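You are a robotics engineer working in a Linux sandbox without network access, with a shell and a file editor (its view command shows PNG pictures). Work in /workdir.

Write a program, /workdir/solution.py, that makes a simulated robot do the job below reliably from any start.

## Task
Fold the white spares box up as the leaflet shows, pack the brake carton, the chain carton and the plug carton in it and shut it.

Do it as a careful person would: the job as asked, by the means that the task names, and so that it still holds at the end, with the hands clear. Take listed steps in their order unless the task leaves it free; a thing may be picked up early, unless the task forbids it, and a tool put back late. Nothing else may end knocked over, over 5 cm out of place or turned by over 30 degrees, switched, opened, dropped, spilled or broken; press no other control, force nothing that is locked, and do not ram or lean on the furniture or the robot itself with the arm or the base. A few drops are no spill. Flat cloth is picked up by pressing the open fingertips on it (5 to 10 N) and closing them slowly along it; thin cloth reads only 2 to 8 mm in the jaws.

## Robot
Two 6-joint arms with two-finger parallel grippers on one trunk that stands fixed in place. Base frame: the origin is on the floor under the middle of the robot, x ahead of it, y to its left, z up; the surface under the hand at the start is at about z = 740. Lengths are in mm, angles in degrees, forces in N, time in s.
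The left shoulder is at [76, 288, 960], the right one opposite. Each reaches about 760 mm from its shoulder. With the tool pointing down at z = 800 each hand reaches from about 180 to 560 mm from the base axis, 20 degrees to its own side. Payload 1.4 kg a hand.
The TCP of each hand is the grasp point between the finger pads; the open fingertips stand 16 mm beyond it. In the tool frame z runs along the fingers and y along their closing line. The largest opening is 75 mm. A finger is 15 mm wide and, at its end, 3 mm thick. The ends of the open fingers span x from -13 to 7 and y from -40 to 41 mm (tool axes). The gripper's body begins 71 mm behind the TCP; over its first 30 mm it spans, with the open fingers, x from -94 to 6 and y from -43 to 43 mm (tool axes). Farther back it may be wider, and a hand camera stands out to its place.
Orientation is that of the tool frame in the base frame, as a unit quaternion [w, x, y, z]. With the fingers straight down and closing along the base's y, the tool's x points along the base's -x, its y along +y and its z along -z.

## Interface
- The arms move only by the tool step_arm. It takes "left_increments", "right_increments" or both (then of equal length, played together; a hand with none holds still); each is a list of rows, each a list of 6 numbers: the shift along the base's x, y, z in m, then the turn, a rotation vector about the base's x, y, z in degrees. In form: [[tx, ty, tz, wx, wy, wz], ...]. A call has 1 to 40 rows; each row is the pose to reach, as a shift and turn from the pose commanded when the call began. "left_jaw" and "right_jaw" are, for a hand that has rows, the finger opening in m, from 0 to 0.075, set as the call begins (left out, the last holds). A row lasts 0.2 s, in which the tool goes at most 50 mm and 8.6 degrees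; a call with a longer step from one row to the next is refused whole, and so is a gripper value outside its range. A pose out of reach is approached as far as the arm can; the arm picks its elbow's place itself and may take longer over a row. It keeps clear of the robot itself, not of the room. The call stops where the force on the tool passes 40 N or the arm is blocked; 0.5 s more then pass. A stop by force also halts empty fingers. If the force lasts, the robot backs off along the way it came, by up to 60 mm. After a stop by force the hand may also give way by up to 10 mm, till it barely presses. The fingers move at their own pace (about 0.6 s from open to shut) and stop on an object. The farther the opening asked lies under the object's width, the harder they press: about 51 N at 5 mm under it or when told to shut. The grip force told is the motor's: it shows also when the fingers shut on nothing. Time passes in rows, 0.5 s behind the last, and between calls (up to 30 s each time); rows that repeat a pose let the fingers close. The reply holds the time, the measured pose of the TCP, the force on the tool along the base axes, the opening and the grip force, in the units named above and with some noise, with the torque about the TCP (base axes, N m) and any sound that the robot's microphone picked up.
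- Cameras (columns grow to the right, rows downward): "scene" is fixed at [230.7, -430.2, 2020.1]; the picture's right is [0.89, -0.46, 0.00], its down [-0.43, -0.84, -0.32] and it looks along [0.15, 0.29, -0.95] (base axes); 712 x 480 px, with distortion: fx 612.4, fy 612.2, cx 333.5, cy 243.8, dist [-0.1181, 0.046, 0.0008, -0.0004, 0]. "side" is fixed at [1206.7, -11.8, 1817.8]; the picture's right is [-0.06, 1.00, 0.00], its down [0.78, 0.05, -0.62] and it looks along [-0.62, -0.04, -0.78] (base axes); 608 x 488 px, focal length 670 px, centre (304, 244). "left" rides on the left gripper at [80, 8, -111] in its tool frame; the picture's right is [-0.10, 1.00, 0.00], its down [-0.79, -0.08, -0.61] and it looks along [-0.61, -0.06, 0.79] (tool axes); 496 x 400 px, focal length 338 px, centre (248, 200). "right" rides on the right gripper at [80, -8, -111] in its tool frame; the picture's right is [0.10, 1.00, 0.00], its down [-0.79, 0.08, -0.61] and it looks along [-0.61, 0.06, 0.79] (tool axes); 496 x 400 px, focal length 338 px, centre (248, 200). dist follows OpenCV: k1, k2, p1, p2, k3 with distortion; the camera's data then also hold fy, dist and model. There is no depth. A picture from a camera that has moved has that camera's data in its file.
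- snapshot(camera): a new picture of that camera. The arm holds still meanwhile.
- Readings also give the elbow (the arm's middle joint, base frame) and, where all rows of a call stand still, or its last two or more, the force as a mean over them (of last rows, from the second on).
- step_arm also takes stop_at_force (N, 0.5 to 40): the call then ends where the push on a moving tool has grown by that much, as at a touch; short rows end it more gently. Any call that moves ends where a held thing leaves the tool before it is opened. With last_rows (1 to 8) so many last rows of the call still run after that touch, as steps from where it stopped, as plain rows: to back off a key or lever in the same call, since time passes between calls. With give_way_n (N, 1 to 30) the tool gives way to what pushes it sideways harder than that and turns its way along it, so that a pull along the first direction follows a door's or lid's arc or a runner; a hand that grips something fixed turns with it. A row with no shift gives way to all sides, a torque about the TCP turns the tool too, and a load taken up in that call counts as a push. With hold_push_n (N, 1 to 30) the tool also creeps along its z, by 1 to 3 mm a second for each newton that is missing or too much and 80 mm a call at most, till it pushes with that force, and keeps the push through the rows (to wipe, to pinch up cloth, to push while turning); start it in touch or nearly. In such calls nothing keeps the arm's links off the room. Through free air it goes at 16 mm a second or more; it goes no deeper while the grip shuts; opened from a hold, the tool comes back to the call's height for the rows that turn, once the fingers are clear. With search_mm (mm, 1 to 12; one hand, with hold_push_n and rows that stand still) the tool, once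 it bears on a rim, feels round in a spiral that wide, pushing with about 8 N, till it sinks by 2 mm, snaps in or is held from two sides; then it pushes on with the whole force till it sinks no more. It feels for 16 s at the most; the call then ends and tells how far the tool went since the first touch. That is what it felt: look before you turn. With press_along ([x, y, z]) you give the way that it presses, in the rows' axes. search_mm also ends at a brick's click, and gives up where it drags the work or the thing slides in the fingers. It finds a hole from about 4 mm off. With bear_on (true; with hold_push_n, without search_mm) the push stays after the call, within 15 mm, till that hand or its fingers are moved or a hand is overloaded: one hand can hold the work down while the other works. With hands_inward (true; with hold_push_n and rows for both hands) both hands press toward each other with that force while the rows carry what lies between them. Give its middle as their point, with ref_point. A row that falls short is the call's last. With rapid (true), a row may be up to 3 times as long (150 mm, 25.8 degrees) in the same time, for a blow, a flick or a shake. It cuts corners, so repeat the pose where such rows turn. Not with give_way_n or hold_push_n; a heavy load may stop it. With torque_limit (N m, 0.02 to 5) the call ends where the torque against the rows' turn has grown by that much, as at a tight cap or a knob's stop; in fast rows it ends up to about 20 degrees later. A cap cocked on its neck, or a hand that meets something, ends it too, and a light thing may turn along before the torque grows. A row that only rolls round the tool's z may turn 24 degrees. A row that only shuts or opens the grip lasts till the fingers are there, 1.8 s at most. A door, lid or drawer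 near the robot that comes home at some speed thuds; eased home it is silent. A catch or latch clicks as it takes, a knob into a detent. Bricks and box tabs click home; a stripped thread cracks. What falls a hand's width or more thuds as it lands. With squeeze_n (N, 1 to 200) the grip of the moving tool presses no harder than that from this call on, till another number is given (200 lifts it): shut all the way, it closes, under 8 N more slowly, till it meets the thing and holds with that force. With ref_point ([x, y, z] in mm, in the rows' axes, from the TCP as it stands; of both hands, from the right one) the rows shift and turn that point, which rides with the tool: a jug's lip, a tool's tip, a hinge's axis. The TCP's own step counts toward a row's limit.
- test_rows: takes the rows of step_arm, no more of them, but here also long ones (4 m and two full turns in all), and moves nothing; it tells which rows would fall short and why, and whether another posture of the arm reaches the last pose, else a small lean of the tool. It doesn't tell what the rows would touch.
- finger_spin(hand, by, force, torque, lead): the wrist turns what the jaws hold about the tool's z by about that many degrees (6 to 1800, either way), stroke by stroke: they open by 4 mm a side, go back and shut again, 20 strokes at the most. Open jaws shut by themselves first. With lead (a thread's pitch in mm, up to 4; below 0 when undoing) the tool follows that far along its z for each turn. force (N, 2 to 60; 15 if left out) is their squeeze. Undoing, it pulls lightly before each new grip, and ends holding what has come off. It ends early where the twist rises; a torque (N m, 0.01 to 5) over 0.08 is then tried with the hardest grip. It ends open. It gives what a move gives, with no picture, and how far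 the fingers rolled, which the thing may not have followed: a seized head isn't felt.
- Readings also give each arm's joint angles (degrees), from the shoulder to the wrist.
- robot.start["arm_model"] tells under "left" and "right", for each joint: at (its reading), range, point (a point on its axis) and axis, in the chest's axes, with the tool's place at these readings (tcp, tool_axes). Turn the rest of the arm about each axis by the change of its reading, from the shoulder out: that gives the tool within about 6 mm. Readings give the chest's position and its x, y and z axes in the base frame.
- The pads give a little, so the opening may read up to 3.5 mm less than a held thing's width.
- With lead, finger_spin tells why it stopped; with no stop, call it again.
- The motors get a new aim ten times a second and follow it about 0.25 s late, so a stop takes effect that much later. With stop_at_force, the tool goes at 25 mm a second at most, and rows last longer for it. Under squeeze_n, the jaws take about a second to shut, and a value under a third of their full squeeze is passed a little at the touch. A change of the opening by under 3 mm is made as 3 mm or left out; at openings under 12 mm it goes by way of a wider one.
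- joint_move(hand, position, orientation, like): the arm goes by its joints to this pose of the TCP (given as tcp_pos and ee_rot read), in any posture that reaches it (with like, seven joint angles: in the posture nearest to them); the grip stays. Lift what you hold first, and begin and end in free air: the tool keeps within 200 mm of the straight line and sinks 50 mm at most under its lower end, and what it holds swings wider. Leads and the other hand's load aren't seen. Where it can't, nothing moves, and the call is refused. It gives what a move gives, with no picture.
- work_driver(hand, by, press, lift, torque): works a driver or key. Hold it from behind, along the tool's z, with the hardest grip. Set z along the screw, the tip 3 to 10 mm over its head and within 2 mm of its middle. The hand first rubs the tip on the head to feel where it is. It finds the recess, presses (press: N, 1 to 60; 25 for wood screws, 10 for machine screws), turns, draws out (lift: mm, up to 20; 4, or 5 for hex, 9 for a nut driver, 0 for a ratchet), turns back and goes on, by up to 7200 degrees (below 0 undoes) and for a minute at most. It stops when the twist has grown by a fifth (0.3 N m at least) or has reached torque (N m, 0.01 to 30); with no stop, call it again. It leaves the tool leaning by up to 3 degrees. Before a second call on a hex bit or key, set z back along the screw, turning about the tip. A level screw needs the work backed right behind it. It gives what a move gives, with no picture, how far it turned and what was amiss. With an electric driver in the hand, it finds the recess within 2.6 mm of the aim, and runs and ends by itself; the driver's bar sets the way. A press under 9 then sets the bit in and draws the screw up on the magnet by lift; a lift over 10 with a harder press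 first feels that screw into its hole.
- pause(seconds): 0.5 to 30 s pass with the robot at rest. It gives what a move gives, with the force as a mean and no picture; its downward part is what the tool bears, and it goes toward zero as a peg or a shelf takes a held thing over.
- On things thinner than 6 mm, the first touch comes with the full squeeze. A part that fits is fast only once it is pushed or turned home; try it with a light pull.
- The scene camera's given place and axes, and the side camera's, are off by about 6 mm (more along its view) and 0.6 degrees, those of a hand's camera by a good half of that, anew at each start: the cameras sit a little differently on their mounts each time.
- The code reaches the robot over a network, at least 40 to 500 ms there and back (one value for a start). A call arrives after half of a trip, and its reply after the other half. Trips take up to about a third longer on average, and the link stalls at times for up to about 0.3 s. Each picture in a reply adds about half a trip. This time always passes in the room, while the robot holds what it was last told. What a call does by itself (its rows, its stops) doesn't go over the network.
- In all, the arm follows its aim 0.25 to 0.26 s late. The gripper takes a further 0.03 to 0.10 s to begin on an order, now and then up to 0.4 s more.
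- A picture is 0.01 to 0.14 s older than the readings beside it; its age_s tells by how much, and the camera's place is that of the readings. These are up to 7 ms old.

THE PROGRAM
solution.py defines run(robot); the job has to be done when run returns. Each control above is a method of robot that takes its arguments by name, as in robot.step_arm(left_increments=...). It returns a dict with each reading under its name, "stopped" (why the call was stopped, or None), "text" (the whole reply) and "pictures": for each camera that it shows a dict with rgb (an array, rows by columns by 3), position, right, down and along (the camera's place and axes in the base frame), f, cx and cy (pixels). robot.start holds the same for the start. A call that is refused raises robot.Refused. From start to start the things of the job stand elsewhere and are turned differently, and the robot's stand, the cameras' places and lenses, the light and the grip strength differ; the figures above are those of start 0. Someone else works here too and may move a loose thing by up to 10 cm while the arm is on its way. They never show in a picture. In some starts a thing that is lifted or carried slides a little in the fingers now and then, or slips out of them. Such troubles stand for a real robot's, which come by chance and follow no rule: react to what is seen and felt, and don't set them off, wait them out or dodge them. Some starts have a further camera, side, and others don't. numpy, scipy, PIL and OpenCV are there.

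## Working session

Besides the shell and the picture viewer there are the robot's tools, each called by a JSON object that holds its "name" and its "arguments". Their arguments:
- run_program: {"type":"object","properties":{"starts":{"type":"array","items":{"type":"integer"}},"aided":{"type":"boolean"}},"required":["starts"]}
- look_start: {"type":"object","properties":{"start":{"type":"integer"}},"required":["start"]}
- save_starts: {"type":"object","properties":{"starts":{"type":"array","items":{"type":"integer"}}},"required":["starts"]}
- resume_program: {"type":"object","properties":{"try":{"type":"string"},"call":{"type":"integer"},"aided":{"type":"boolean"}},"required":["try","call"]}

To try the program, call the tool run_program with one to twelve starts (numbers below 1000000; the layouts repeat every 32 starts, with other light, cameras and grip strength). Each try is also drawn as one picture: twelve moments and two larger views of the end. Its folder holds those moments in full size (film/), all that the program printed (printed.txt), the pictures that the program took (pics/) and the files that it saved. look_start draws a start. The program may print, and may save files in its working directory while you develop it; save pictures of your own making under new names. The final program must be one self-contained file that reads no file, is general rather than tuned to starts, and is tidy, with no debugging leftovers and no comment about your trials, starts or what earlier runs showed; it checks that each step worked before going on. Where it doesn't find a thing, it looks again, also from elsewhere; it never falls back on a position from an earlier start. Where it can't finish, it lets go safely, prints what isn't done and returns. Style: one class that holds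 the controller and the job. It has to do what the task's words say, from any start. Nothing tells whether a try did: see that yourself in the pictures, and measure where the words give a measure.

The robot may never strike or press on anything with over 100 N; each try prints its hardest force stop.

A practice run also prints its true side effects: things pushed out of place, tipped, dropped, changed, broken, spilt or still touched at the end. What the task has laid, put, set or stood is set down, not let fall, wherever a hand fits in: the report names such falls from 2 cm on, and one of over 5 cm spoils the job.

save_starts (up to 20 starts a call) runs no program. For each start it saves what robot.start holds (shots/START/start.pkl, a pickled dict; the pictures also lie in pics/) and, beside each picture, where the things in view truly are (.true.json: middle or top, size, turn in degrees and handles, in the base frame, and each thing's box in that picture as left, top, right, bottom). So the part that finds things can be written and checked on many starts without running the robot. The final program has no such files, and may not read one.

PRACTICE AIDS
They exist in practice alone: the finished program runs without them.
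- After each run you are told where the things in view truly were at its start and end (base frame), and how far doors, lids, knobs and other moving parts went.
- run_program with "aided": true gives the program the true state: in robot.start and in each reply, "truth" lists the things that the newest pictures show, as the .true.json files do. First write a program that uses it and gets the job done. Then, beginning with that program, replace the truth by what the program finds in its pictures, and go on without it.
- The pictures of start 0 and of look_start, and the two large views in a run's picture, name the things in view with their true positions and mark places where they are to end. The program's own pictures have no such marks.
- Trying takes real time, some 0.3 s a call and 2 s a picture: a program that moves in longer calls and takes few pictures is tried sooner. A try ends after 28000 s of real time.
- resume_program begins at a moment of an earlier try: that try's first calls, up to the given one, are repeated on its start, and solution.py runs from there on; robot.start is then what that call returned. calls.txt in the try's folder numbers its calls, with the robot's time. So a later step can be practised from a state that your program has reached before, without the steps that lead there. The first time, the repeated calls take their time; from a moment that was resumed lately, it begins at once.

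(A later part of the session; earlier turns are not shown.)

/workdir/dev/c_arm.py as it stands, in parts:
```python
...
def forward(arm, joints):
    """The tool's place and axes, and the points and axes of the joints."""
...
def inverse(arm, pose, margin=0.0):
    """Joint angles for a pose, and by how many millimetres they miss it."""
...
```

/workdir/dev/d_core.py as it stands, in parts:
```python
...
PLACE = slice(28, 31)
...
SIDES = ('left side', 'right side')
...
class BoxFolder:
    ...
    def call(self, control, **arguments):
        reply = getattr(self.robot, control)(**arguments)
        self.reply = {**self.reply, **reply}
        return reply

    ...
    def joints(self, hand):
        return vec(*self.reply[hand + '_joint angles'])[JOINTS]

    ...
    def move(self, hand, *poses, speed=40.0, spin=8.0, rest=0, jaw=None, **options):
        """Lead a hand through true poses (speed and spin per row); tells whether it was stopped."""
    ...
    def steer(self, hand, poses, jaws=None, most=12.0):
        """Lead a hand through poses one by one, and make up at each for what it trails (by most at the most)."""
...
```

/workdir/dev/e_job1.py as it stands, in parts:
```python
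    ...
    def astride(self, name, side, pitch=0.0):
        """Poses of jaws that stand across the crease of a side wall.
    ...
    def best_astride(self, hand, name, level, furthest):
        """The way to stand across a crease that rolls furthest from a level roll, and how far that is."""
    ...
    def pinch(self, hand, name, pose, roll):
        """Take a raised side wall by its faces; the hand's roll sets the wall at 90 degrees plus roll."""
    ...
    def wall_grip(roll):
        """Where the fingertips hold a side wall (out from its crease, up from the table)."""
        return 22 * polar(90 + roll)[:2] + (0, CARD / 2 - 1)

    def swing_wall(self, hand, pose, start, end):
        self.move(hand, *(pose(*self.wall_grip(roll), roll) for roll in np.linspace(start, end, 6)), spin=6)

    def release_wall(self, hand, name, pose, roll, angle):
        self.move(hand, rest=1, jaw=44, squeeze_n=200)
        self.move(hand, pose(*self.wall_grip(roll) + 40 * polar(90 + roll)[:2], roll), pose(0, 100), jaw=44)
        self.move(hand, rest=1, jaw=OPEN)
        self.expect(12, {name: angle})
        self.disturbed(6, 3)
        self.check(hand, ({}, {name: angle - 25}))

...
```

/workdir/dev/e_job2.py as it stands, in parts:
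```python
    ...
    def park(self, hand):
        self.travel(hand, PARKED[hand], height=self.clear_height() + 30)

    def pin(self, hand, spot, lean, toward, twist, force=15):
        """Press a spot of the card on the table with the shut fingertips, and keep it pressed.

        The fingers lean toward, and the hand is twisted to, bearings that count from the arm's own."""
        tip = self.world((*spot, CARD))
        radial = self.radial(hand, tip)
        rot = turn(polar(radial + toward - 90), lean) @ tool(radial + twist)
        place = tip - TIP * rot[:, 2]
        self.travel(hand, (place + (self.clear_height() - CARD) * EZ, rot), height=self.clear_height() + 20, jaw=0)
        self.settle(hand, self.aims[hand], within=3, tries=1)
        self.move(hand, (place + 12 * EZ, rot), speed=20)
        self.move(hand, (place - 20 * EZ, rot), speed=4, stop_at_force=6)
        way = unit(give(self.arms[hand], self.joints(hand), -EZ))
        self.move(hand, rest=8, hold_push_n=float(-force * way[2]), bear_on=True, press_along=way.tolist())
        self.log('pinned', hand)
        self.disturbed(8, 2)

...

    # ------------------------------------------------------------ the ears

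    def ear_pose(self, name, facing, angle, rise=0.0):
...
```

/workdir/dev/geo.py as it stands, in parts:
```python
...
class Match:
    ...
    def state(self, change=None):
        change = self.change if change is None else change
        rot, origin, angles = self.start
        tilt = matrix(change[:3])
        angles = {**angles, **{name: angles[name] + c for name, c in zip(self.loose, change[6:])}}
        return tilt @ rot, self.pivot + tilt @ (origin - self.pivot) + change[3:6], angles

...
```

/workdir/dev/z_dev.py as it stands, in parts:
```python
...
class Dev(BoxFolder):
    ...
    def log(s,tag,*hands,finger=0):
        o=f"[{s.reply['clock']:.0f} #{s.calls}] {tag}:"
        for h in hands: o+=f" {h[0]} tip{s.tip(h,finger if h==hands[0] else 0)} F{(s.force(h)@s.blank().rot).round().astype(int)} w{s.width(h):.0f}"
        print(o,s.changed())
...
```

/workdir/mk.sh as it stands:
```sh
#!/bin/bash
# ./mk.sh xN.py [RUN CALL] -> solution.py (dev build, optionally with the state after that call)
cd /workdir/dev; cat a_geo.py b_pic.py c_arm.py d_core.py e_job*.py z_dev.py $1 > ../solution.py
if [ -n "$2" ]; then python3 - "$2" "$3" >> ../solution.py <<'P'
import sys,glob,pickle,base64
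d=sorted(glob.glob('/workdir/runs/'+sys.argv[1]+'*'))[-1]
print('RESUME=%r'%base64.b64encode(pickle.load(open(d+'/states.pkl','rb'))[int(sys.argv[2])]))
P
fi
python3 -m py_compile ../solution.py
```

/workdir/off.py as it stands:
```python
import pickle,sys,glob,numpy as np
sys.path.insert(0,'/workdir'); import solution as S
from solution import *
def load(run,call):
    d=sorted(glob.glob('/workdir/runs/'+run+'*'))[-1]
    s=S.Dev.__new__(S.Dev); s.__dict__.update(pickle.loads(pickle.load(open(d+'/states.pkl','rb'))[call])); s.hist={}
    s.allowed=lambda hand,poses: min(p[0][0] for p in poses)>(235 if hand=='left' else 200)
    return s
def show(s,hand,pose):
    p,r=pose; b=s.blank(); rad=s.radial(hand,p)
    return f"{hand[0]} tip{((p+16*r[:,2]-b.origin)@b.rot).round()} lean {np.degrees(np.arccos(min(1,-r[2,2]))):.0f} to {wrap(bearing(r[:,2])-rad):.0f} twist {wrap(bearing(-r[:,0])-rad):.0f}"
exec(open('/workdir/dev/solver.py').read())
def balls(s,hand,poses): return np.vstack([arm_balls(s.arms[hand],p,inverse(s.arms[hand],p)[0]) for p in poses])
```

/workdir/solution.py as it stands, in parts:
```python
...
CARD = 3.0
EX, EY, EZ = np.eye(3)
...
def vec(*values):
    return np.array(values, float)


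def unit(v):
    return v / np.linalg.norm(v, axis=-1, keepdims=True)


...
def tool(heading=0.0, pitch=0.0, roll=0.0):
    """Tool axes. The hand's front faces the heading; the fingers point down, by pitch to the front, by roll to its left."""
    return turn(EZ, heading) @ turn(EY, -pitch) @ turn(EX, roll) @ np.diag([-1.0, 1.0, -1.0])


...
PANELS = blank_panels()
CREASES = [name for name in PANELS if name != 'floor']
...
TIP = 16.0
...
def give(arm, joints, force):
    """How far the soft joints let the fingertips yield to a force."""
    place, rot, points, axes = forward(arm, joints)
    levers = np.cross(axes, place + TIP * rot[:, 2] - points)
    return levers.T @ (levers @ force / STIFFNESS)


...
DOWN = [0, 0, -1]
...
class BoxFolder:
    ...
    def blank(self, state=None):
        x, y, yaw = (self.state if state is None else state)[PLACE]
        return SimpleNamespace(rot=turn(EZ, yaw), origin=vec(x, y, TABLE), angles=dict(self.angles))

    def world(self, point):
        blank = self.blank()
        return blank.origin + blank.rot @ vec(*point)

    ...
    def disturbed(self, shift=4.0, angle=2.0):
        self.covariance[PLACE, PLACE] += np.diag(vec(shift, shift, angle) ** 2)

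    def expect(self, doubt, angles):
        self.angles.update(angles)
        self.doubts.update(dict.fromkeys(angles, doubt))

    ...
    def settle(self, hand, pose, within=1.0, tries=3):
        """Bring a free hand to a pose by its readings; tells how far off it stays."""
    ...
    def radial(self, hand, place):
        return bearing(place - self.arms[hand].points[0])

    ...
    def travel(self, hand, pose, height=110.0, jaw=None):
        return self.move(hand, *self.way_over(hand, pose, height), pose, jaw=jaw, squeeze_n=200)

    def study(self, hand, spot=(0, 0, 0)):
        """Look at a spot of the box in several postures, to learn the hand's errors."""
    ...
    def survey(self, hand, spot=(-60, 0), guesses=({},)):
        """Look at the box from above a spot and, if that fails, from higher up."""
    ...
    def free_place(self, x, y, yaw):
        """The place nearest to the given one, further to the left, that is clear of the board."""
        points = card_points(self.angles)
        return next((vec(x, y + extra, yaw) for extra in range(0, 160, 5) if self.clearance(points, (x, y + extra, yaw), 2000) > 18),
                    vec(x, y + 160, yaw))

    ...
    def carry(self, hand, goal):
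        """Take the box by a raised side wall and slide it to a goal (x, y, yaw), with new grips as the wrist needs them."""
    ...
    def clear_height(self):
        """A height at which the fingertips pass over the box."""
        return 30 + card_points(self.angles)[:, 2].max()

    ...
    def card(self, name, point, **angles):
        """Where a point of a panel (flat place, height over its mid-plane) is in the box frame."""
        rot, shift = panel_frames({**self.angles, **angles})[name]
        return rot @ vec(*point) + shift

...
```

```bash
cd /workdir
cat > dev/x2.py <<'E'
def job(s):
    L='left'
    print(s.state[PLACE],s.angles['left side'],s.angles['right side'])
    for name in SIDES:
        end,pose=s.best_astride(L,name,-10,64)
        print(name,end)
        s.pinch(L,name,pose,-10)
        s.swing_wall(L,pose,-10,45); s.log('45',L)
        s.move(L,pose(*s.wall_grip(55),55),spin=4); s.log('55',L)
        s.move(L,pose(*s.wall_grip(64),64),spin=4); s.log('64',L)
        print(s.joints(L))
        s.call('pause',seconds=4); s.log('held',L)
        s.swing_wall(L,pose,64,0)
        s.release_wall(L,name,pose,0,88); s.log('done')
E
./mk.sh x2.py 029 184
```

```text
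(no output)
```

{"name": "resume_program", "arguments": {"try": "029_start4", "call": 184, "aided": true}}

```text
start 4: the program ran to its end; ended at 329 s after 32 calls; force stops 0; side effects: none; picture: runs/047_start4/film.png
truly, at the start (base frame, mm): white spares box middle [410.0, 186.0, 741.0], turned -98.0 degrees; brake carton middle [234.0, -101.0, 762.0], turned -72.0 degrees; white spares box inside top [412.0, 186.0, 743.0], turned -98.0 degrees; chain carton middle [316.0, -80.0, 761.0], turned -82.0 degrees; plug carton middle [399.0, -60.0, 763.0], turned -73.0 degrees; spares board middle [311.0, -82.0, 746.0], turned -76.0 degrees; white spares box front wall middle [310.0, 201.0, 741.0], turned to -0.0 degrees (shut 90.0, open 0.0); white spares box right front ear middle [291.0, 82.0, 741.0], turned to -0.0 degrees (shut 90.0, open 0.0); white spares box wall top middle [283.0, 205.0, 741.0], turned to -0.0 degrees (shut 90.0, open 0.0); white spares box inner wall middle [257.0, 208.0, 741.0], turned to -0.0 degrees (shut 90.0, open 0.0); white spares box right side middle [393.0, 67.0, 741.0], turned to 0.0 degrees (shut 90.0, open 0.0); white spares box left front ear middle [326.0, 320.0, 741.0], turned to -0.0 degrees (shut 90.0, open 0.0); white spares box left side middle [427.0, 305.0, 741.0], turned to 0.0 degrees (shut 90.0, open 0.0); white spares box back wall middle [510.0, 171.0, 741.0], turned to -0.0 degrees (shut 90.0, open 0.0); white spares box right back ear middle [492.0, 52.0, 741.0], turned to 0.0 degrees (shut 90.0, open 0.0); white spares box left back ear middle [527.0, 291.0, 741.0], turned to 0.0 degrees (shut 90.0, open 0.0)
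truly, at the end (base frame, mm): white spares box middle [344.0, 240.0, 741.0], turned -79.0 degrees; brake carton middle [234.0, -101.0, 762.0], turned -72.0 degrees; white spares box inside top [346.0, 240.0, 743.0], turned -79.0 degrees; chain carton middle [316.0, -81.0, 761.0], turned -82.0 degrees; plug carton middle [399.0, -60.0, 763.0], turned -73.0 degrees; white spares box right side middle [367.0, 126.0, 756.0], turned to 36.5 degrees (shut 90.0, open 0.0); white spares box right back ear middle [465.0, 146.0, 755.0], turned to -1.1 degrees (shut 90.0, open 0.0); white spares box back wall middle [443.0, 260.0, 742.0], turned to 0.0 degrees (shut 90.0, open 0.0); white spares box front wall middle [245.0, 221.0, 742.0], turned to 0.2 degrees (shut 90.0, open 0.0); white spares box wall top middle [218.0, 215.0, 742.0], turned to -0.0 degrees (shut 90.0, open 0.0); white spares box left side middle [325.0, 335.0, 766.0], turned to 89.2 degrees (shut 90.0, open 0.0); white spares box inner wall middle [192.0, 210.0, 742.0], turned to -0.0 degrees (shut 90.0, open 0.0); white spares box right lid wing middle [561.0, 171.0, 742.0], turned to 1.4 degrees (shut 90.0, open 0.0); white spares box left back ear middle [420.0, 363.0, 765.0], turned to -19.6 degrees (shut 90.0, open 0.0); white spares box left front ear middle [225.0, 325.0, 765.0], turned to -19.4 degrees (shut 90.0, open 0.0); white spares box lid middle [537.0, 278.0, 742.0], turned to -0.0 degrees (shut 90.0, open 0.0)
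truly, parts that move: white spares box front wall turns from 90 (shut) to 0 (open) degrees: -0 at the start, -0 to 0.3 on the way, 0.2 at the end; white spares box right front ear turns from 90 (shut) to 0 (open) degrees: -0 at the start, -3.5 to 0.1 on the way, -0.7 at the end; white spares box wall top turns from 90 (shut) to 0 (open) degrees: -0 at the start, -0 to -0 on the way, -0 at the end; white spares box inner wall turns from 90 (shut) to 0 (open) degrees: -0 at the start, -0 to -0 on the way, -0 at the end; white spares box right side turns from 90 (shut) to 0 (open) degrees: 0 at the start, 0 to 137 on the way, 36.5 at the end; white spares box left front ear turns from 90 (shut) to 0 (open) degrees: -0 at the start, -43.1 to 0.2 on the way, -19.4 at the end; white spares box left side turns from 90 (shut) to 0 (open) degrees: 0 at the start, -0.2 to 152.1 on the way, 89.2 at the end; white spares box back wall turns from 90 (shut) to 0 (open) degrees: -0 at the start, -0.2 to 0.5 on the way, 0 at the end
[348.8 244.  -78.3] 78.74244362218639 79.02171667326813
left side 64.0
[287 #191] pinched: l tip[-101.5    0.2   24.7] F[0 1 1] w2  box(350, 237, -78, 0)
[290 #192] 45: l tip[-82.3  -1.5  19.4] F[-2 -3  4] w2 ls=135 box(348, 239, -78, 0)
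   #193 the left forearm leant on something, up to 7 N
[291 #193] 55: l tip[-80.   -1.1  18.6] F[-5 -1 10] w2 lfe=-8 ls=142 lbe=-8 box(349, 239, -79, 0)
   #194 the left forearm leant on something, up to 31 N | hardest press of base, trunk or arm so far: 31 N
[292 #194] 64: l tip[-79.2   2.1  20.9] F[-3  1 11] w4 rs=21 lfe=-18 ls=146 lbe=-18 box(350, 241, -80, 1)
[ 19.5  68.4  79.3  85.3 139.8  58.5]
   #195 hardest press of base, trunk or arm so far: 31 N
[296 #195] held: l tip[-77.8   1.   16.5] F[-1  1  5] w2 rs=13 lfe=-43 ls=152 lbe=-44 box(349, 240, -80, 1)
   #196 hardest press of base, trunk or arm so far: 31 N
   #197 hardest press of base, trunk or arm so far: 31 N
   #198 hardest press of base, trunk or arm so far: 31 N
   #199 hardest press of base, trunk or arm so far: 31 N
   #200 look l 83/0.82 moved[-5.2  1.8 -0.1] lfe=0±0(-19) lbe=0±0(-20) rs=79±3(36)
[304 #200] done: rs=36 lfe=-19 ls=89 lbe=-20 box(344, 240, -79, 0)
right side 64.0
   #201 hardest press of base, trunk or arm so far: 31 N
   #202 hardest press of base, trunk or arm so far: 31 N
   #203 hardest press of base, trunk or arm so far: 31 N
   #204 hardest press of base, trunk or arm so far: 31 N
   #205 hardest press of base, trunk or arm so far: 31 N
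   #206 hardest press of base, trunk or arm so far: 31 N
   #207 hardest press of base, trunk or arm so far: 31 N
[312 #207] pinched: l tip[101.1   2.6  26.5] F[1 2 0] w0 rw=1
   #208 hardest press of base, trunk or arm so far: 31 N
[315 #208] 45: l tip[79.5  1.5 17.5] F[0 0 2] w0 
   #209 hardest press of base, trunk or arm so far: 31 N
[316 #209] 55: l tip[78.   0.2 13.4] F[ 0 -2  3] w0 
   #210 hardest press of base, trunk or arm so far: 31 N
[317 #210] 64: l tip[76.4  1.2  9.9] F[ 0 -3  3] w0 
[ -7.1  49.  122.3   3.1  25.4  16.1]
   #211 hardest press of base, trunk or arm so far: 31 N
[322 #211] held: l tip[76.4  1.3  9.8] F[ 0 -2  2] w0 
   #212 hardest press of base, trunk or arm so far: 31 N
   #213 hardest press of base, trunk or arm so far: 31 N
   #214 hardest press of base, trunk or arm so far: 31 N
   #215 hardest press of base, trunk or arm so far: 31 N
   #216 look l 68/0.88 moved[-1.  -0.6 -0.2] lfe=0±0(-19) lbe=0±0(-20) rs=38±3(36)
[329 #216] done:
```

```bash
cd /workdir
python3 - <<'E'
p='dev/e_job2.py'; t=open(p).read()
t=t.replace('''        way = unit(give(self.arms[hand], self.joints(hand), -EZ))
        self.move(hand, rest=8, hold_push_n=float(-force * way[2]), bear_on=True, press_along=way.tolist())
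''','''        self.press(hand, -force * EZ, 8)
''')
t=t.replace('''    def pin(self, hand''','''    def press(self, hand, force, rows):
        """Build up a force (base axes) on what the fingertips touch, and keep it."""
        way = unit(give(self.arms[hand], self.joints(hand), force))
        self.move(hand, rest=rows, hold_push_n=float(force @ way), bear_on=True, press_along=way.tolist())

    def pin(self, hand''')
t=t.replace('''    # ------------------------------------------------------------ the ears
''','''    def press_side(self, name, force):
        """Press a side wall far down over the floor, so that it springs back to square; the right hand holds the box."""
        sign = PANELS[name][2][0]

        def on(angle, gap=0.0, rise=0.0):
            touch = self.world(self.card(name, (sign * 131, -10, -CARD / 2), **{name: angle}) + vec(sign * (6.5 + gap), 0, rise))
            return touch - TIP * vec(*DOWN), tool(self.radial('left', touch))

        start = self.angles[name]
        self.travel('left', on(start, 22), height=self.clear_height(), jaw=0)
        self.settle('left', on(start, 22), within=2, tries=2)
        self.steer('left', [on(angle) for angle in (95, 115, 130, 140)])
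        self.move('left', on(150))
        self.press('left', force * self.blank().rot @ vec(-0.35 * sign, 0, -0.94), 15)
        self.log('pressed', 'left', 'right')
        self.call('pause', seconds=4)
        self.log('held', 'left', 'right')
        self.move('left', *(on(angle) for angle in (140, 125, 110, 90)), on(80, 15), on(80, 15, 60), speed=12)
        self.aims['left'] = self.pose('left')
        self.expect(6, {name: 86})
        self.expect(10, {ear: -8 for ear in CREASES if PANELS[ear][0] == name})
        self.disturbed(6, 2)

    # ------------------------------------------------------------ the ears
''')
open(p,'w').write(t)
E
cat > dev/x2.py <<'E'
def job(s):
    s.carry('left',s.free_place(400,258,-25))
    s.park('left'); s.study('right',(60,-90,0))
    s.pin('right',(50,-155),30,45,-5)
    for name in SIDES:
        s.survey('left',(-60,-20))
        s.press_side(name,18)
    s.survey('left',(-60,-20)); s.log('done')
E
./mk.sh x2.py 029 184; grep -n "study\|carry\|park" runs/03[34]*/solution.py | tail -8
```

```text
runs/034_start4/solution.py:646:    def study(self, hand, spot=(0, 0, 0)):
runs/034_start4/solution.py:822:    def carry(self, hand, goal):
runs/034_start4/solution.py:866:        self.carry('left', self.free_place(350, 260, -80))
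runs/034_start4/solution.py:875:    def park(self, hand):
runs/034_start4/solution.py:899:        self.park(hand)
runs/034_start4/solution.py:936:            self.park('left')
runs/034_start4/solution.py:939:            self.park('left')
runs/034_start4/solution.py:1049:    s.park('left'); s.unpin('right')
```

{"name": "resume_program", "arguments": {"try": "029_start4", "call": 184, "aided": true}}

```text
start 4: the program ran to its end; ended at 367 s after 55 calls; force stops 0; side effects: spares box inner is still touched; picture: runs/048_start4/film.png
truly, at the start (base frame, mm): white spares box middle [410.0, 186.0, 741.0], turned -98.0 degrees; brake carton middle [234.0, -101.0, 762.0], turned -72.0 degrees; white spares box inside top [412.0, 186.0, 743.0], turned -98.0 degrees; chain carton middle [316.0, -80.0, 761.0], turned -82.0 degrees; plug carton middle [399.0, -60.0, 763.0], turned -73.0 degrees; spares board middle [311.0, -82.0, 746.0], turned -76.0 degrees; white spares box front wall middle [310.0, 201.0, 741.0], turned to -0.0 degrees (shut 90.0, open 0.0); white spares box right front ear middle [291.0, 82.0, 741.0], turned to -0.0 degrees (shut 90.0, open 0.0); white spares box wall top middle [283.0, 205.0, 741.0], turned to -0.0 degrees (shut 90.0, open 0.0); white spares box inner wall middle [257.0, 208.0, 741.0], turned to -0.0 degrees (shut 90.0, open 0.0); white spares box right side middle [393.0, 67.0, 741.0], turned to 0.0 degrees (shut 90.0, open 0.0); white spares box left front ear middle [326.0, 320.0, 741.0], turned to -0.0 degrees (shut 90.0, open 0.0); white spares box left side middle [427.0, 305.0, 741.0], turned to 0.0 degrees (shut 90.0, open 0.0); white spares box back wall middle [510.0, 171.0, 741.0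], turned to -0.0 degrees (shut 90.0, open 0.0); white spares box right back ear middle [492.0, 52.0, 741.0], turned to 0.0 degrees (shut 90.0, open 0.0); white spares box left back ear middle [527.0, 291.0, 741.0], turned to 0.0 degrees (shut 90.0, open 0.0)
truly, at the end (base frame, mm): white spares box middle [426.0, 251.0, 742.0], turned -29.0 degrees; brake carton middle [234.0, -101.0, 762.0], turned -72.0 degrees; white spares box inside top [427.0, 252.0, 743.0], turned -29.0 degrees; chain carton middle [316.0, -81.0, 761.0], turned -82.0 degrees; plug carton middle [399.0, -60.0, 763.0], turned -73.0 degrees; white spares box right front ear middle [469.0, 109.0, 763.0], turned to -1.0 degrees (shut 90.0, open 0.0); white spares box inner wall middle [349.0, 116.0, 741.0], turned to 0.6 degrees (shut 90.0, open 0.0); white spares box wall top middle [363.0, 139.0, 741.0], turned to -0.4 degrees (shut 90.0, open 0.0); white spares box front wall middle [376.0, 163.0, 742.0], turned to -0.1 degrees (shut 90.0, open 0.0); white spares box left side middle [340.0, 300.0, 766.0], turned to 84.2 degrees (shut 90.0, open 0.0); white spares box left front ear middle [289.0, 211.0, 765.0], turned to -0.7 degrees (shut 90.0, open 0.0); white spares box right side middle [519.0, 198.0, 763.0], turned to 62.8 degrees (shut 90.0, open 0.0); white spares box left back ear middle [389.0, 387.0, 765.0], turned to -0.7 degrees (shut 90.0, open 0.0); white spares box back wall middle [475.0, 339.0, 742.0], turned to 0.0 degrees (shut 90.0, open 0.0); spares board middle [311.0, -82.0, 746.0], turned -76.0 degrees; white spares box right back ear middle [569.0, 285.0, 763.0], turned to -1.0 degrees (shut 90.0, open 0.0)
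truly, parts that move: white spares box front wall turns from 90 (shut) to 0 (open) degrees: -0 at the start, -0.1 to 0.3 on the way, -0.1 at the end; white spares box right front ear turns from 90 (shut) to 0 (open) degrees: -0 at the start, -1.1 to -0 on the way, -1 at the end; white spares box wall top turns from 90 (shut) to 0 (open) degrees: -0 at the start, -0.4 to -0 on the way, -0.4 at the end; white spares box inner wall turns from 90 (shut) to 0 (open) degrees: -0 at the start, -0 to 0.6 on the way, 0.6 at the end; white spares box right side turns from 90 (shut) to 0 (open) degrees: 0 at the start, 0 to 78.9 on the way, 62.8 at the end; white spares box left front ear turns from 90 (shut) to 0 (open) degrees: -0 at the start, -13.2 to -0 on the way, -0.7 at the end; white spares box left side turns from 90 (shut) to 0 (open) degrees: 0 at the start, 0 to 142.6 on the way, 84.2 at the end; white spares box back wall turns from 90 (shut) to 0 (open) degrees: -0 at the start, -0.1 to 0.1 on the way, 0 at the end
[286 #190] pinched: l tip[-100.4    0.3   25. ] F[-1 -2  1] w2 ls=82 box(351, 238, -78, 0)
[293 #194] carried 8/8 [400. 258. -25.]: l tip[-93.7   1.1  23.3] F[ 1  0 10] w2 ls=79 box(412, 250, -24, 0)
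   #198 look l 65/0.97 moved[ 7.2 -0.9  0.1] 
   #201 look r 141/0.96 moved[ 2.5 -0.5 -0. ] 
   #203 look r 109/0.83 moved[-6.5 -3.  -2.9] 
   #205 look r 47/0.67 moved[ 1.1  1.  -0.2] 
   #207 look r 106/0.84 moved[-2.4 -1.8 -0.2] 
   #211 stopped in row 5 (right hand): touch
[319 #212] pinned: r tip[  47.2 -159.2   -0.4] F[ 4  1 14] w0 ls=77 box(410, 252, -25, 0)
   #214 look l 178/0.91 moved[7.6 1.9 1. ] 
[326 #217] steer: l tip[-107.9  -10.3   36.5] F[-4 -1  5] w0 ls=100
[327 #218] steer: l tip[-92.5 -10.1  32.5] F[-6 -1  1] w0 ls=118
[328 #219] steer: l tip[-85.9  -9.9  29.6] F[-6 -2  2] w0 ls=127
[329 #220] steer: l tip[-82.5 -11.7  25.9] F[-3  1  3] w0 ls=135
[334 #222] pressed: l tip[-86.3 -13.5  17.3] F[-13  -3   9] w0 r tip[  38.7 -164.8   -0.3] F[ 3 -1 17] w0 lfe=-7 ls=140 lbe=-7
[338 #223] held: l tip[-84.1 -12.9  16.5] F[-12  -2  12] w0 r tip[  38.8 -164.8   -0.3] F[ 3 -1 17] w0 lfe=-13 ls=143 lbe=-14
   #226 look l 120/0.71 moved[13.5 -0.6 -4.9] lfe=-8±10(-1) lbe=-1±3(-1)
   #227 left hand SHORT: row 9 (row 9: the arm can't take that pose from this posture; short by 20.0 mm and 5.0 degrees)
   #228 left hand SHORT: row 1 (row 1: the arm can't take that pose from this posture; short by 20.0 mm and 3.0 degrees)
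   #229 left hand SHORT: row 1 (row 1: the arm can't take that pose from this posture; short by 20.0 mm and 2.0 degrees)
[350 #230] steer: l tip[105.3  -9.1  47.9] F[-6 -2  0] w0 lfe=-1 ls=84 lbe=-1 box(426, 251, -29, 0)
[351 #231] steer: l tip[ 89.4 -11.5  42. ] F[-6 -4  0] w0 
[352 #232] steer: l tip[ 79.6 -10.   36.1] F[-2 -2 -1] w0 
[352 #233] steer: l tip[ 76.5 -10.3  32.2] F[5 1 0] w0 
[357 #235] pressed: l tip[  9.6 -11.6   3. ] F[ 6  0 10] w0 r tip[  42.4 -166.3   -0.6] F[ 3 -1 17] w0 
[362 #236] held: l tip[  5.7 -12.2   0.9] F[ 4 -1 22] w0 r tip[  42.4 -166.1   -0.6] F[ 3 -2 16] w0 
   #237 left hand SHORT: row 16 (row 16: joint 4 at its end (1 is at the shoulder); short by 11.0 mm and 0.0 degrees)
   #239 look l 110/0.60 moved[16.9 -5.   0.3] lfe=-8±10(-1) rfe=-8±10(-1) rbe=-1±4(-1) rs=68±3(63)
[367 #239] done: rs=63
```

```bash
cd /workdir
cat > dev/x2.py <<'E'
def job(s):
    R='right'; pose=s.front_pose
    s.expect(8,{'front':52,'inner':90})
    s.aims[R]=s.pose(R)
    w=28; f=w/2
    s.travel(R,pose(-93,72,25,f),height=s.clear_height(),jaw=w)
    s.settle(R,pose(-92,68,25,f),within=1.5)
    s.steer(R,[pose(y,z,25,f) for y,z in ((-86,60),(-79,55),(-73,52))])
    way=unit(give(s.arms[R],s.joints(R),-EZ))
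    P=dict(hold_push_n=float(-10*way[2]),bear_on=True,press_along=way.tolist())
    s.move(R,rest=8,**P); s.log('pressed',R,finger=-f)
    for k in range(4):
        p,r=s.aims[R]; s.move(R,(p+s.blank().rot@vec(0,5,0),r),speed=1.5,rest=2,**P); s.log('on',R,finger=-f)
E
./mk.sh x2.py 044 357
```

```text
(no output)
```

{"name": "resume_program", "arguments": {"try": "044_start4", "call": 357, "aided": true}}

```text
start 4: the program ran to its end; ended at 579 s after 11 calls; force stops 0; side effects: spares box is still touched; spares box inner is still touched; picture: runs/049_start4/film.png
truly, at the start (base frame, mm): white spares box middle [410.0, 186.0, 741.0], turned -98.0 degrees; brake carton middle [234.0, -101.0, 762.0], turned -72.0 degrees; white spares box inside top [412.0, 186.0, 743.0], turned -98.0 degrees; chain carton middle [316.0, -80.0, 761.0], turned -82.0 degrees; plug carton middle [399.0, -60.0, 763.0], turned -73.0 degrees; spares board middle [311.0, -82.0, 746.0], turned -76.0 degrees; white spares box front wall middle [310.0, 201.0, 741.0], turned to -0.0 degrees (shut 90.0, open 0.0); white spares box right front ear middle [291.0, 82.0, 741.0], turned to -0.0 degrees (shut 90.0, open 0.0); white spares box wall top middle [283.0, 205.0, 741.0], turned to -0.0 degrees (shut 90.0, open 0.0); white spares box inner wall middle [257.0, 208.0, 741.0], turned to -0.0 degrees (shut 90.0, open 0.0); white spares box right side middle [393.0, 67.0, 741.0], turned to 0.0 degrees (shut 90.0, open 0.0); white spares box left front ear middle [326.0, 320.0, 741.0], turned to -0.0 degrees (shut 90.0, open 0.0); white spares box left side middle [427.0, 305.0, 741.0], turned to 0.0 degrees (shut 90.0, open 0.0); white spares box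 back wall middle [510.0, 171.0, 741.0], turned to -0.0 degrees (shut 90.0, open 0.0); white spares box right back ear middle [492.0, 52.0, 741.0], turned to 0.0 degrees (shut 90.0, open 0.0); white spares box left back ear middle [527.0, 291.0, 741.0], turned to 0.0 degrees (shut 90.0, open 0.0)
truly, at the end (base frame, mm): white spares box middle [382.0, 194.0, 741.0], turned -38.0 degrees; brake carton middle [234.0, -101.0, 762.0], turned -72.0 degrees; white spares box inside top [384.0, 195.0, 743.0], turned -38.0 degrees; chain carton middle [316.0, -81.0, 761.0], turned -82.0 degrees; plug carton middle [399.0, -60.0, 763.0], turned -73.0 degrees; white spares box inner wall middle [330.0, 127.0, 794.0], turned to 104.8 degrees (shut 90.0, open 0.0); white spares box wall top middle [317.0, 110.0, 784.0], turned to 2.4 degrees (shut 90.0, open 0.0); white spares box front wall middle [326.0, 123.0, 761.0], turned to 54.8 degrees (shut 90.0, open 0.0); white spares box right front ear middle [392.0, 89.0, 771.0], turned to 83.9 degrees (shut 90.0, open 0.0); white spares box back wall middle [445.0, 273.0, 742.0], turned to 0.2 degrees (shut 90.0, open 0.0); white spares box left side middle [303.0, 257.0, 765.0], turned to 78.7 degrees (shut 90.0, open 0.0); white spares box left back ear middle [365.0, 335.0, 765.0], turned to -0.8 degrees (shut 90.0, open 0.0); white spares box right side middle [462.0, 131.0, 765.0], turned to 78.8 degrees (shut 90.0, open 0.0); white spares box right back ear middle [524.0, 210.0, 765.0], turned to -0.9 degrees (shut 90.0, open 0.0); white spares box lid middle [504.0, 348.0, 742.0], turned to -0.2 degrees (shut 90.0, open 0.0); white spares box left lid wing middle [419.0, 419.0, 742.0], turned to 0.1 degrees (shut 90.0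, open 0.0)
truly, parts that move: white spares box front wall turns from 90 (shut) to 0 (open) degrees: -0 at the start, -0 to 54.8 on the way, 54.8 at the end; white spares box right front ear turns from 90 (shut) to 0 (open) degrees: -0 at the start, -0 to 83.9 on the way, 83.9 at the end; white spares box wall top turns from 90 (shut) to 0 (open) degrees: -0 at the start, -0 to 2.4 on the way, 2.4 at the end; white spares box inner wall turns from 90 (shut) to 0 (open) degrees: -0 at the start, -0 to 104.8 on the way, 104.8 at the end; white spares box right side turns from 90 (shut) to 0 (open) degrees: 0 at the start, 0 to 78.8 on the way, 78.8 at the end; white spares box left front ear turns from 90 (shut) to 0 (open) degrees: -0 at the start, -0 to -0 on the way, -0 at the end; white spares box left side turns from 90 (shut) to 0 (open) degrees: 0 at the start, 0 to 78.7 on the way, 78.7 at the end; white spares box back wall turns from 90 (shut) to 0 (open) degrees: -0 at the start, -0 to 0.2 on the way, 0.2 at the end
[567 #361] steer: r tip[  30.2 -111.4   50. ] F[-1 -5  2] w27 iw=91
[568 #362] steer: r tip[  29.5 -107.7   44.8] F[  1 -10   8] w27 fw=54 iw=101
[569 #363] steer: r tip[  29.1 -108.7   42. ] F[  5 -17  23] w27 fw=52 iw=104
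[572 #364] pressed: r tip[  28.9 -109.3   41.6] F[  5 -15  22] w27 
[573 #365] on: r tip[  29.1 -108.8   41.1] F[  5 -17  26] w27 rfe=80
[575 #366] on: r tip[  29.  -108.1   40.6] F[  5 -18  28] w27 rfe=81
[577 #367] on: r tip[  29.  -107.    40.8] F[  6 -18  30] w27 fw=54 rfe=82 box(382, 194, -38, 0)
[579 #368] on: r tip[  28.7 -106.    40.9] F[  7 -19  30] w27 fw=55 rfe=84 wt=2
```

```bash
cd /workdir; cat > dev/x2.py <<'E'
def job(s):
    R='right'; pose=s.front_pose
    s.expect(8,{'front':52,'inner':90})
    s.aims[R]=s.pose(R)
    def on(fw,back=0):
        _,y,z=s.card('front',(0,-116.5,-1.5-back-max(0,50-fw)*0.22),front=fw)
        return pose(y,z,38,-35)
    s.travel(R,pose(-150,60,38,-35),height=s.clear_height(),jaw=70)
    s.settle(R,on(52,5),within=2)
    s.steer(R,[on(62),on(68)])
    w=27; f=w/2
    s.steer(R,[pose(-95,39,38,-20),pose(-95,38,34,-f)],[40,w])
    way=unit(give(s.arms[R],s.joints(R),-EZ))
    P=dict(hold_push_n=float(-12*way[2]),bear_on=True,press_along=way.tolist())
    s.move(R,rest=8,**P); s.log('pressed',R,finger=-f)
    for k in range(4):
        p,r=s.aims[R]; s.move(R,(p+s.blank().rot@vec(0,4,0),r),speed=1.5,rest=2,**P); s.log('on',R,finger=-f)
E
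./mk.sh x2.py 044 357
```

```text
(no output)
```

{"name": "resume_program", "arguments": {"try": "044_start4", "call": 357, "aided": true}}

```text
start 4: the program ran to its end; ended at 580 s after 11 calls; force stops 0; side effects: spares box is still touched; spares box inner is still touched; picture: runs/050_start4/film.png
truly, at the start (base frame, mm): white spares box middle [410.0, 186.0, 741.0], turned -98.0 degrees; brake carton middle [234.0, -101.0, 762.0], turned -72.0 degrees; white spares box inside top [412.0, 186.0, 743.0], turned -98.0 degrees; chain carton middle [316.0, -80.0, 761.0], turned -82.0 degrees; plug carton middle [399.0, -60.0, 763.0], turned -73.0 degrees; spares board middle [311.0, -82.0, 746.0], turned -76.0 degrees; white spares box front wall middle [310.0, 201.0, 741.0], turned to -0.0 degrees (shut 90.0, open 0.0); white spares box right front ear middle [291.0, 82.0, 741.0], turned to -0.0 degrees (shut 90.0, open 0.0); white spares box wall top middle [283.0, 205.0, 741.0], turned to -0.0 degrees (shut 90.0, open 0.0); white spares box inner wall middle [257.0, 208.0, 741.0], turned to -0.0 degrees (shut 90.0, open 0.0); white spares box right side middle [393.0, 67.0, 741.0], turned to 0.0 degrees (shut 90.0, open 0.0); white spares box left front ear middle [326.0, 320.0, 741.0], turned to -0.0 degrees (shut 90.0, open 0.0); white spares box left side middle [427.0, 305.0, 741.0], turned to 0.0 degrees (shut 90.0, open 0.0); white spares box back wall middle [510.0, 171.0, 741.0], turned to -0.0 degrees (shut 90.0, open 0.0); white spares box right back ear middle [492.0, 52.0, 741.0], turned to 0.0 degrees (shut 90.0, open 0.0); white spares box left back ear middle [527.0, 291.0, 741.0], turned to 0.0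 degrees (shut 90.0, open 0.0)
truly, at the end (base frame, mm): white spares box middle [382.0, 193.0, 741.0], turned -38.0 degrees; brake carton middle [234.0, -101.0, 762.0], turned -72.0 degrees; white spares box inside top [384.0, 194.0, 743.0], turned -38.0 degrees; chain carton middle [316.0, -81.0, 761.0], turned -82.0 degrees; plug carton middle [399.0, -60.0, 763.0], turned -73.0 degrees; white spares box wall top middle [337.0, 135.0, 793.0], turned to 4.8 degrees (shut 90.0, open 0.0); white spares box inner wall middle [352.0, 154.0, 793.0], turned to 90.4 degrees (shut 90.0, open 0.0); white spares box front wall middle [336.0, 134.0, 766.0], turned to 93.1 degrees (shut 90.0, open 0.0); white spares box right front ear middle [401.0, 99.0, 769.0], turned to 111.5 degrees (shut 90.0, open 0.0); white spares box back wall middle [445.0, 272.0, 741.0], turned to 0.2 degrees (shut 90.0, open 0.0); white spares box left side middle [304.0, 255.0, 765.0], turned to 81.5 degrees (shut 90.0, open 0.0); white spares box left back ear middle [366.0, 334.0, 765.0], turned to -0.8 degrees (shut 90.0, open 0.0); white spares box right side middle [461.0, 131.0, 765.0], turned to 81.5 degrees (shut 90.0, open 0.0); white spares box right back ear middle [523.0, 209.0, 765.0], turned to -0.9 degrees (shut 90.0, open 0.0); white spares box lid middle [504.0, 347.0, 742.0], turned to -0.1 degrees (shut 90.0, open 0.0); white spares box left lid wing middle [419.0, 418.0, 742.0], turned to 0.1 degrees (shut 90.0, open 0.0)
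truly, parts that move: white spares box front wall turns from 90 (shut) to 0 (open) degrees: -0 at the start, -0 to 93.1 on the way, 93.1 at the end; white spares box right front ear turns from 90 (shut) to 0 (open) degrees: -0 at the start, -0 to 111.5 on the way, 111.5 at the end; white spares box wall top turns from 90 (shut) to 0 (open) degrees: -0 at the start, -0 to 4.8 on the way, 4.8 at the end; white spares box inner wall turns from 90 (shut) to 0 (open) degrees: -0 at the start, -0 to 93.9 on the way, 90.4 at the end; white spares box right side turns from 90 (shut) to 0 (open) degrees: 0 at the start, 0 to 81.5 on the way, 81.5 at the end; white spares box left front ear turns from 90 (shut) to 0 (open) degrees: -0 at the start, -0 to -0 on the way, -0 at the end; white spares box left side turns from 90 (shut) to 0 (open) degrees: 0 at the start, 0 to 81.5 on the way, 81.5 at the end; white spares box back wall turns from 90 (shut) to 0 (open) degrees: -0 at the start, -0 to 0.2 on the way, 0.2 at the end
[567 #360] steer: r tip[ 31.5 -99.8  34.1] F[ 1 -6  1] w70 fw=58 rfe=80
[568 #361] steer: r tip[ 30.5 -95.   37.5] F[ 0 -5  1] w70 fw=65 rfe=82 rs=77 ls=77
[570 #362] steer: r tip[ 29.9 -93.1  39.8] F[ 0  4 -2] w40 fw=69 rfe=83 iw=91
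[570 #363] steer: r tip[ 29.1 -90.5  42.6] F[-1 -6  3] w27 fw=74 rfe=85 rs=76
[573 #364] pressed: r tip[ 29.6 -90.1  38.2] F[ 1 -2 10] w28 rfe=86 iw=92
[574 #365] on: r tip[ 29.  -87.8  36.5] F[ 1 -2 11] w28 fw=78 rfe=90
[576 #366] on: r tip[ 28.7 -85.   34.5] F[ 0 -3 12] w28 fw=82 rfe=96
[578 #367] on: r tip[ 28.8 -82.3  32.1] F[-1 -2  9] w27 fw=92 rfe=109 iw=94 rs=81 ls=81
[580 #368] on: r tip[ 28.8 -80.6  30.1] F[ 1 -6 15] w27 fw=93 rfe=112 wt=5 iw=90 rs=82 ls=82
```

```bash
cd /workdir
python3 - <<'E'
from off import *
for call in (192,193,194,195,208,210,211):
    s=load('047',call); b=s.blank()
    j=s.joints('left'); p,r,pts,ax=forward(s.arms['left'],j+s.state[:6])
    loc=lambda v:((v-b.origin)@b.rot).round().astype(int)
    print(call,j.round(),'tcp',loc(p),'z',(r[:,2]@b.rot).round(2),'J3',loc(pts[2]),'J4',loc(pts[3]),'J5',loc(pts[4]),(ax[4]@b.rot).round(1),'J6',loc(pts[5]))
print(s.arms['left'].limits.tolist())
E
```

```text
192 [ 15.  50.  98.  61. 128.  39.] tcp [-67  17  28] z [-0.7 -0.  -0.7] J3 [-14 -72 389] J4 [ 65  89 211] J5 [ 68  94 127] [ 0.4  0.8 -0.4] J6 [ 27  61 119]
193 [ 18.  59.  90.  72. 134.  49.] tcp [-63  17  25] z [-0.8 -0.  -0.6] J3 [  7 -57 357] J4 [ 95  99 180] J5 [90 89 96] [ 0.4  0.7 -0.6] J6 [45 61 99]
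194 [ 20.  68.  79.  85. 140.  58.] tcp [-61  20  25] z [-0.9  0.  -0.4] J3 [ 25 -45 318] J4 [119 111 143] J5 [104  86  64] [ 0.3  0.6 -0.7] J6 [58 64 79]
195 [ 20.  69.  79.  85. 139.  59.] tcp [-60  19  21] z [-0.9 -0.  -0.4] J3 [ 25 -45 317] J4 [119 110 141] J5 [105  86  62] [ 0.3  0.6 -0.7] J6 [59 63 76]
208 [ -1.  38. 123.  12.  45.  21.] tcp [72 20 26] z [ 0.7  0.  -0.7] J3 [-75 -88 429] J4 [-49  46 217] J5 [-38  99 152] [0.2 1.  0.2] J6 [-21  62 119]
210 [ -7.  49. 122.   3.  25.  16.] tcp [66 19 15] z [ 0.9  0.  -0.4] J3 [-92 -49 394] J4 [-85  48 161] J5 [-81 100  95] [0.1 1.  0.2] J6 [-52  62  73]
211 [ -7.  49. 122.   3.  25.  16.] tcp [66 19 15] z [ 0.9  0.  -0.4] J3 [-92 -49 394] J4 [-85  48 161] J5 [-81 100  95] [0.1 1.  0.2] J6 [-52  62  73]
[[-148.0, 173.0], [-88.0, 118.0], [2.0, 175.0], [-88.0, 88.0], [2.0, 178.0], [-118.0, 118.0]]
```

```bash
cd /workdir; python3 - <<'E'
from off import *
s=load('029',184); s.state[:28]=0
for W in ((350,245,-80),(350,265,-85),(350,285,-85),(360,265,-90),(365,245,-90),(360,230,-85)):
    s.state[PLACE]=W; b=s.blank(); o=str(W)
    for name,side in (('left side',-1),('right side',1)):
        pose=s.astride(name,side)(*s.wall_grip(61),61)
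        j,m=inverse(s.arms['left'],pose); p,r,pts,ax=forward(s.arms['left'],j)
        o+=f" | {j.round().astype(int)} J5 {((pts[4]-b.origin)@b.rot).round().astype(int)}"
    print(o)
E
```

```text
(350, 245, -80) | [  29   55  111   62  133 -118] J5 [ 99 -24  70] | [  -3   37  151  -20   30 -118] J5 [-73 -19 115]
(350, 265, -85) | [ 22  35 131  53 142 118] J5 [ 63 -39 133] | [  -8   35  146    5   29 -118] J5 [-74 -26 115]
(350, 285, -85) | [ 18  34 133  47 144 118] J5 [ 65 -38 130] | [ -12   34  144   15   30 -118] J5 [-73 -29 116]
(360, 265, -90) | [ 21  35 131  46 145 118] J5 [ 66 -38 128] | [  -8   35  140   19   30 -118] J5 [-72 -30 117]
(365, 245, -90) | [ 24  37 127  52 143 118] J5 [ 65 -39 131] | [  -4   36  141   10   29 -118] J5 [-73 -27 115]
(360, 230, -85) | [  31   55  110   62  135 -118] J5 [ 98 -22  71] | [   0   37  146  -12   29 -118] J5 [-74 -20 114]
```

```bash
cd /workdir; python3 - <<'E'
from off import *
s=load('029',184); s.state[:28]=0
for W in ((350,245,-80),(350,265,-85),(350,285,-85),(360,265,-90),(365,245,-90),(360,230,-85),(380,250,-80)):
    s.state[PLACE]=W; b=s.blank(); o=str(W)
    for name,side in (('left side',1),('right side',-1)):
        pose=s.astride(name,side)(*s.wall_grip(61),61)
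        j,m=inverse(s.arms['left'],pose); p,r,pts,ax=forward(s.arms['left'],j)
        o+=f" | {j.round().astype(int)} J5 {((pts[4]-b.origin)@b.rot).round().astype(int)}"
    print(o)
E
```

```text
(350, 245, -80) | [ 20  62  90  70 139  50] J5 [97 69 73] | [ -6  46 124   3  29   8] J5 [-79  83 104]
(350, 265, -85) | [ 18  59  97  60 143  42] J5 [95 74 77] | [ -9  49 116  22  29  -8] J5 [-85  83  95]
(350, 285, -85) | [ 15  57 100  55 145  37] J5 [94 75 79] | [-12  50 113  29  30 -15] J5 [-87  82  91]
(360, 265, -90) | [ 19  58  97  55 146  35] J5 [93 76 80] | [ -8  52 109  33  30 -16] J5 [-87  82  90]
(365, 245, -90) | [ 21  60  92  61 145  39] J5 [94 75 78] | [ -4  51 110  27  29  -9] J5 [-85  83  94]
(360, 230, -85) | [ 23  63  87  70 141  47] J5 [96 71 74] | [ -3  48 119   9  29   5] J5 [-81  83 102]
(380, 250, -80) | [ 18  66  81  73 141  48] J5 [96 71 74] | [ -6  49 115   9  29   8] J5 [-80  83 104]
```

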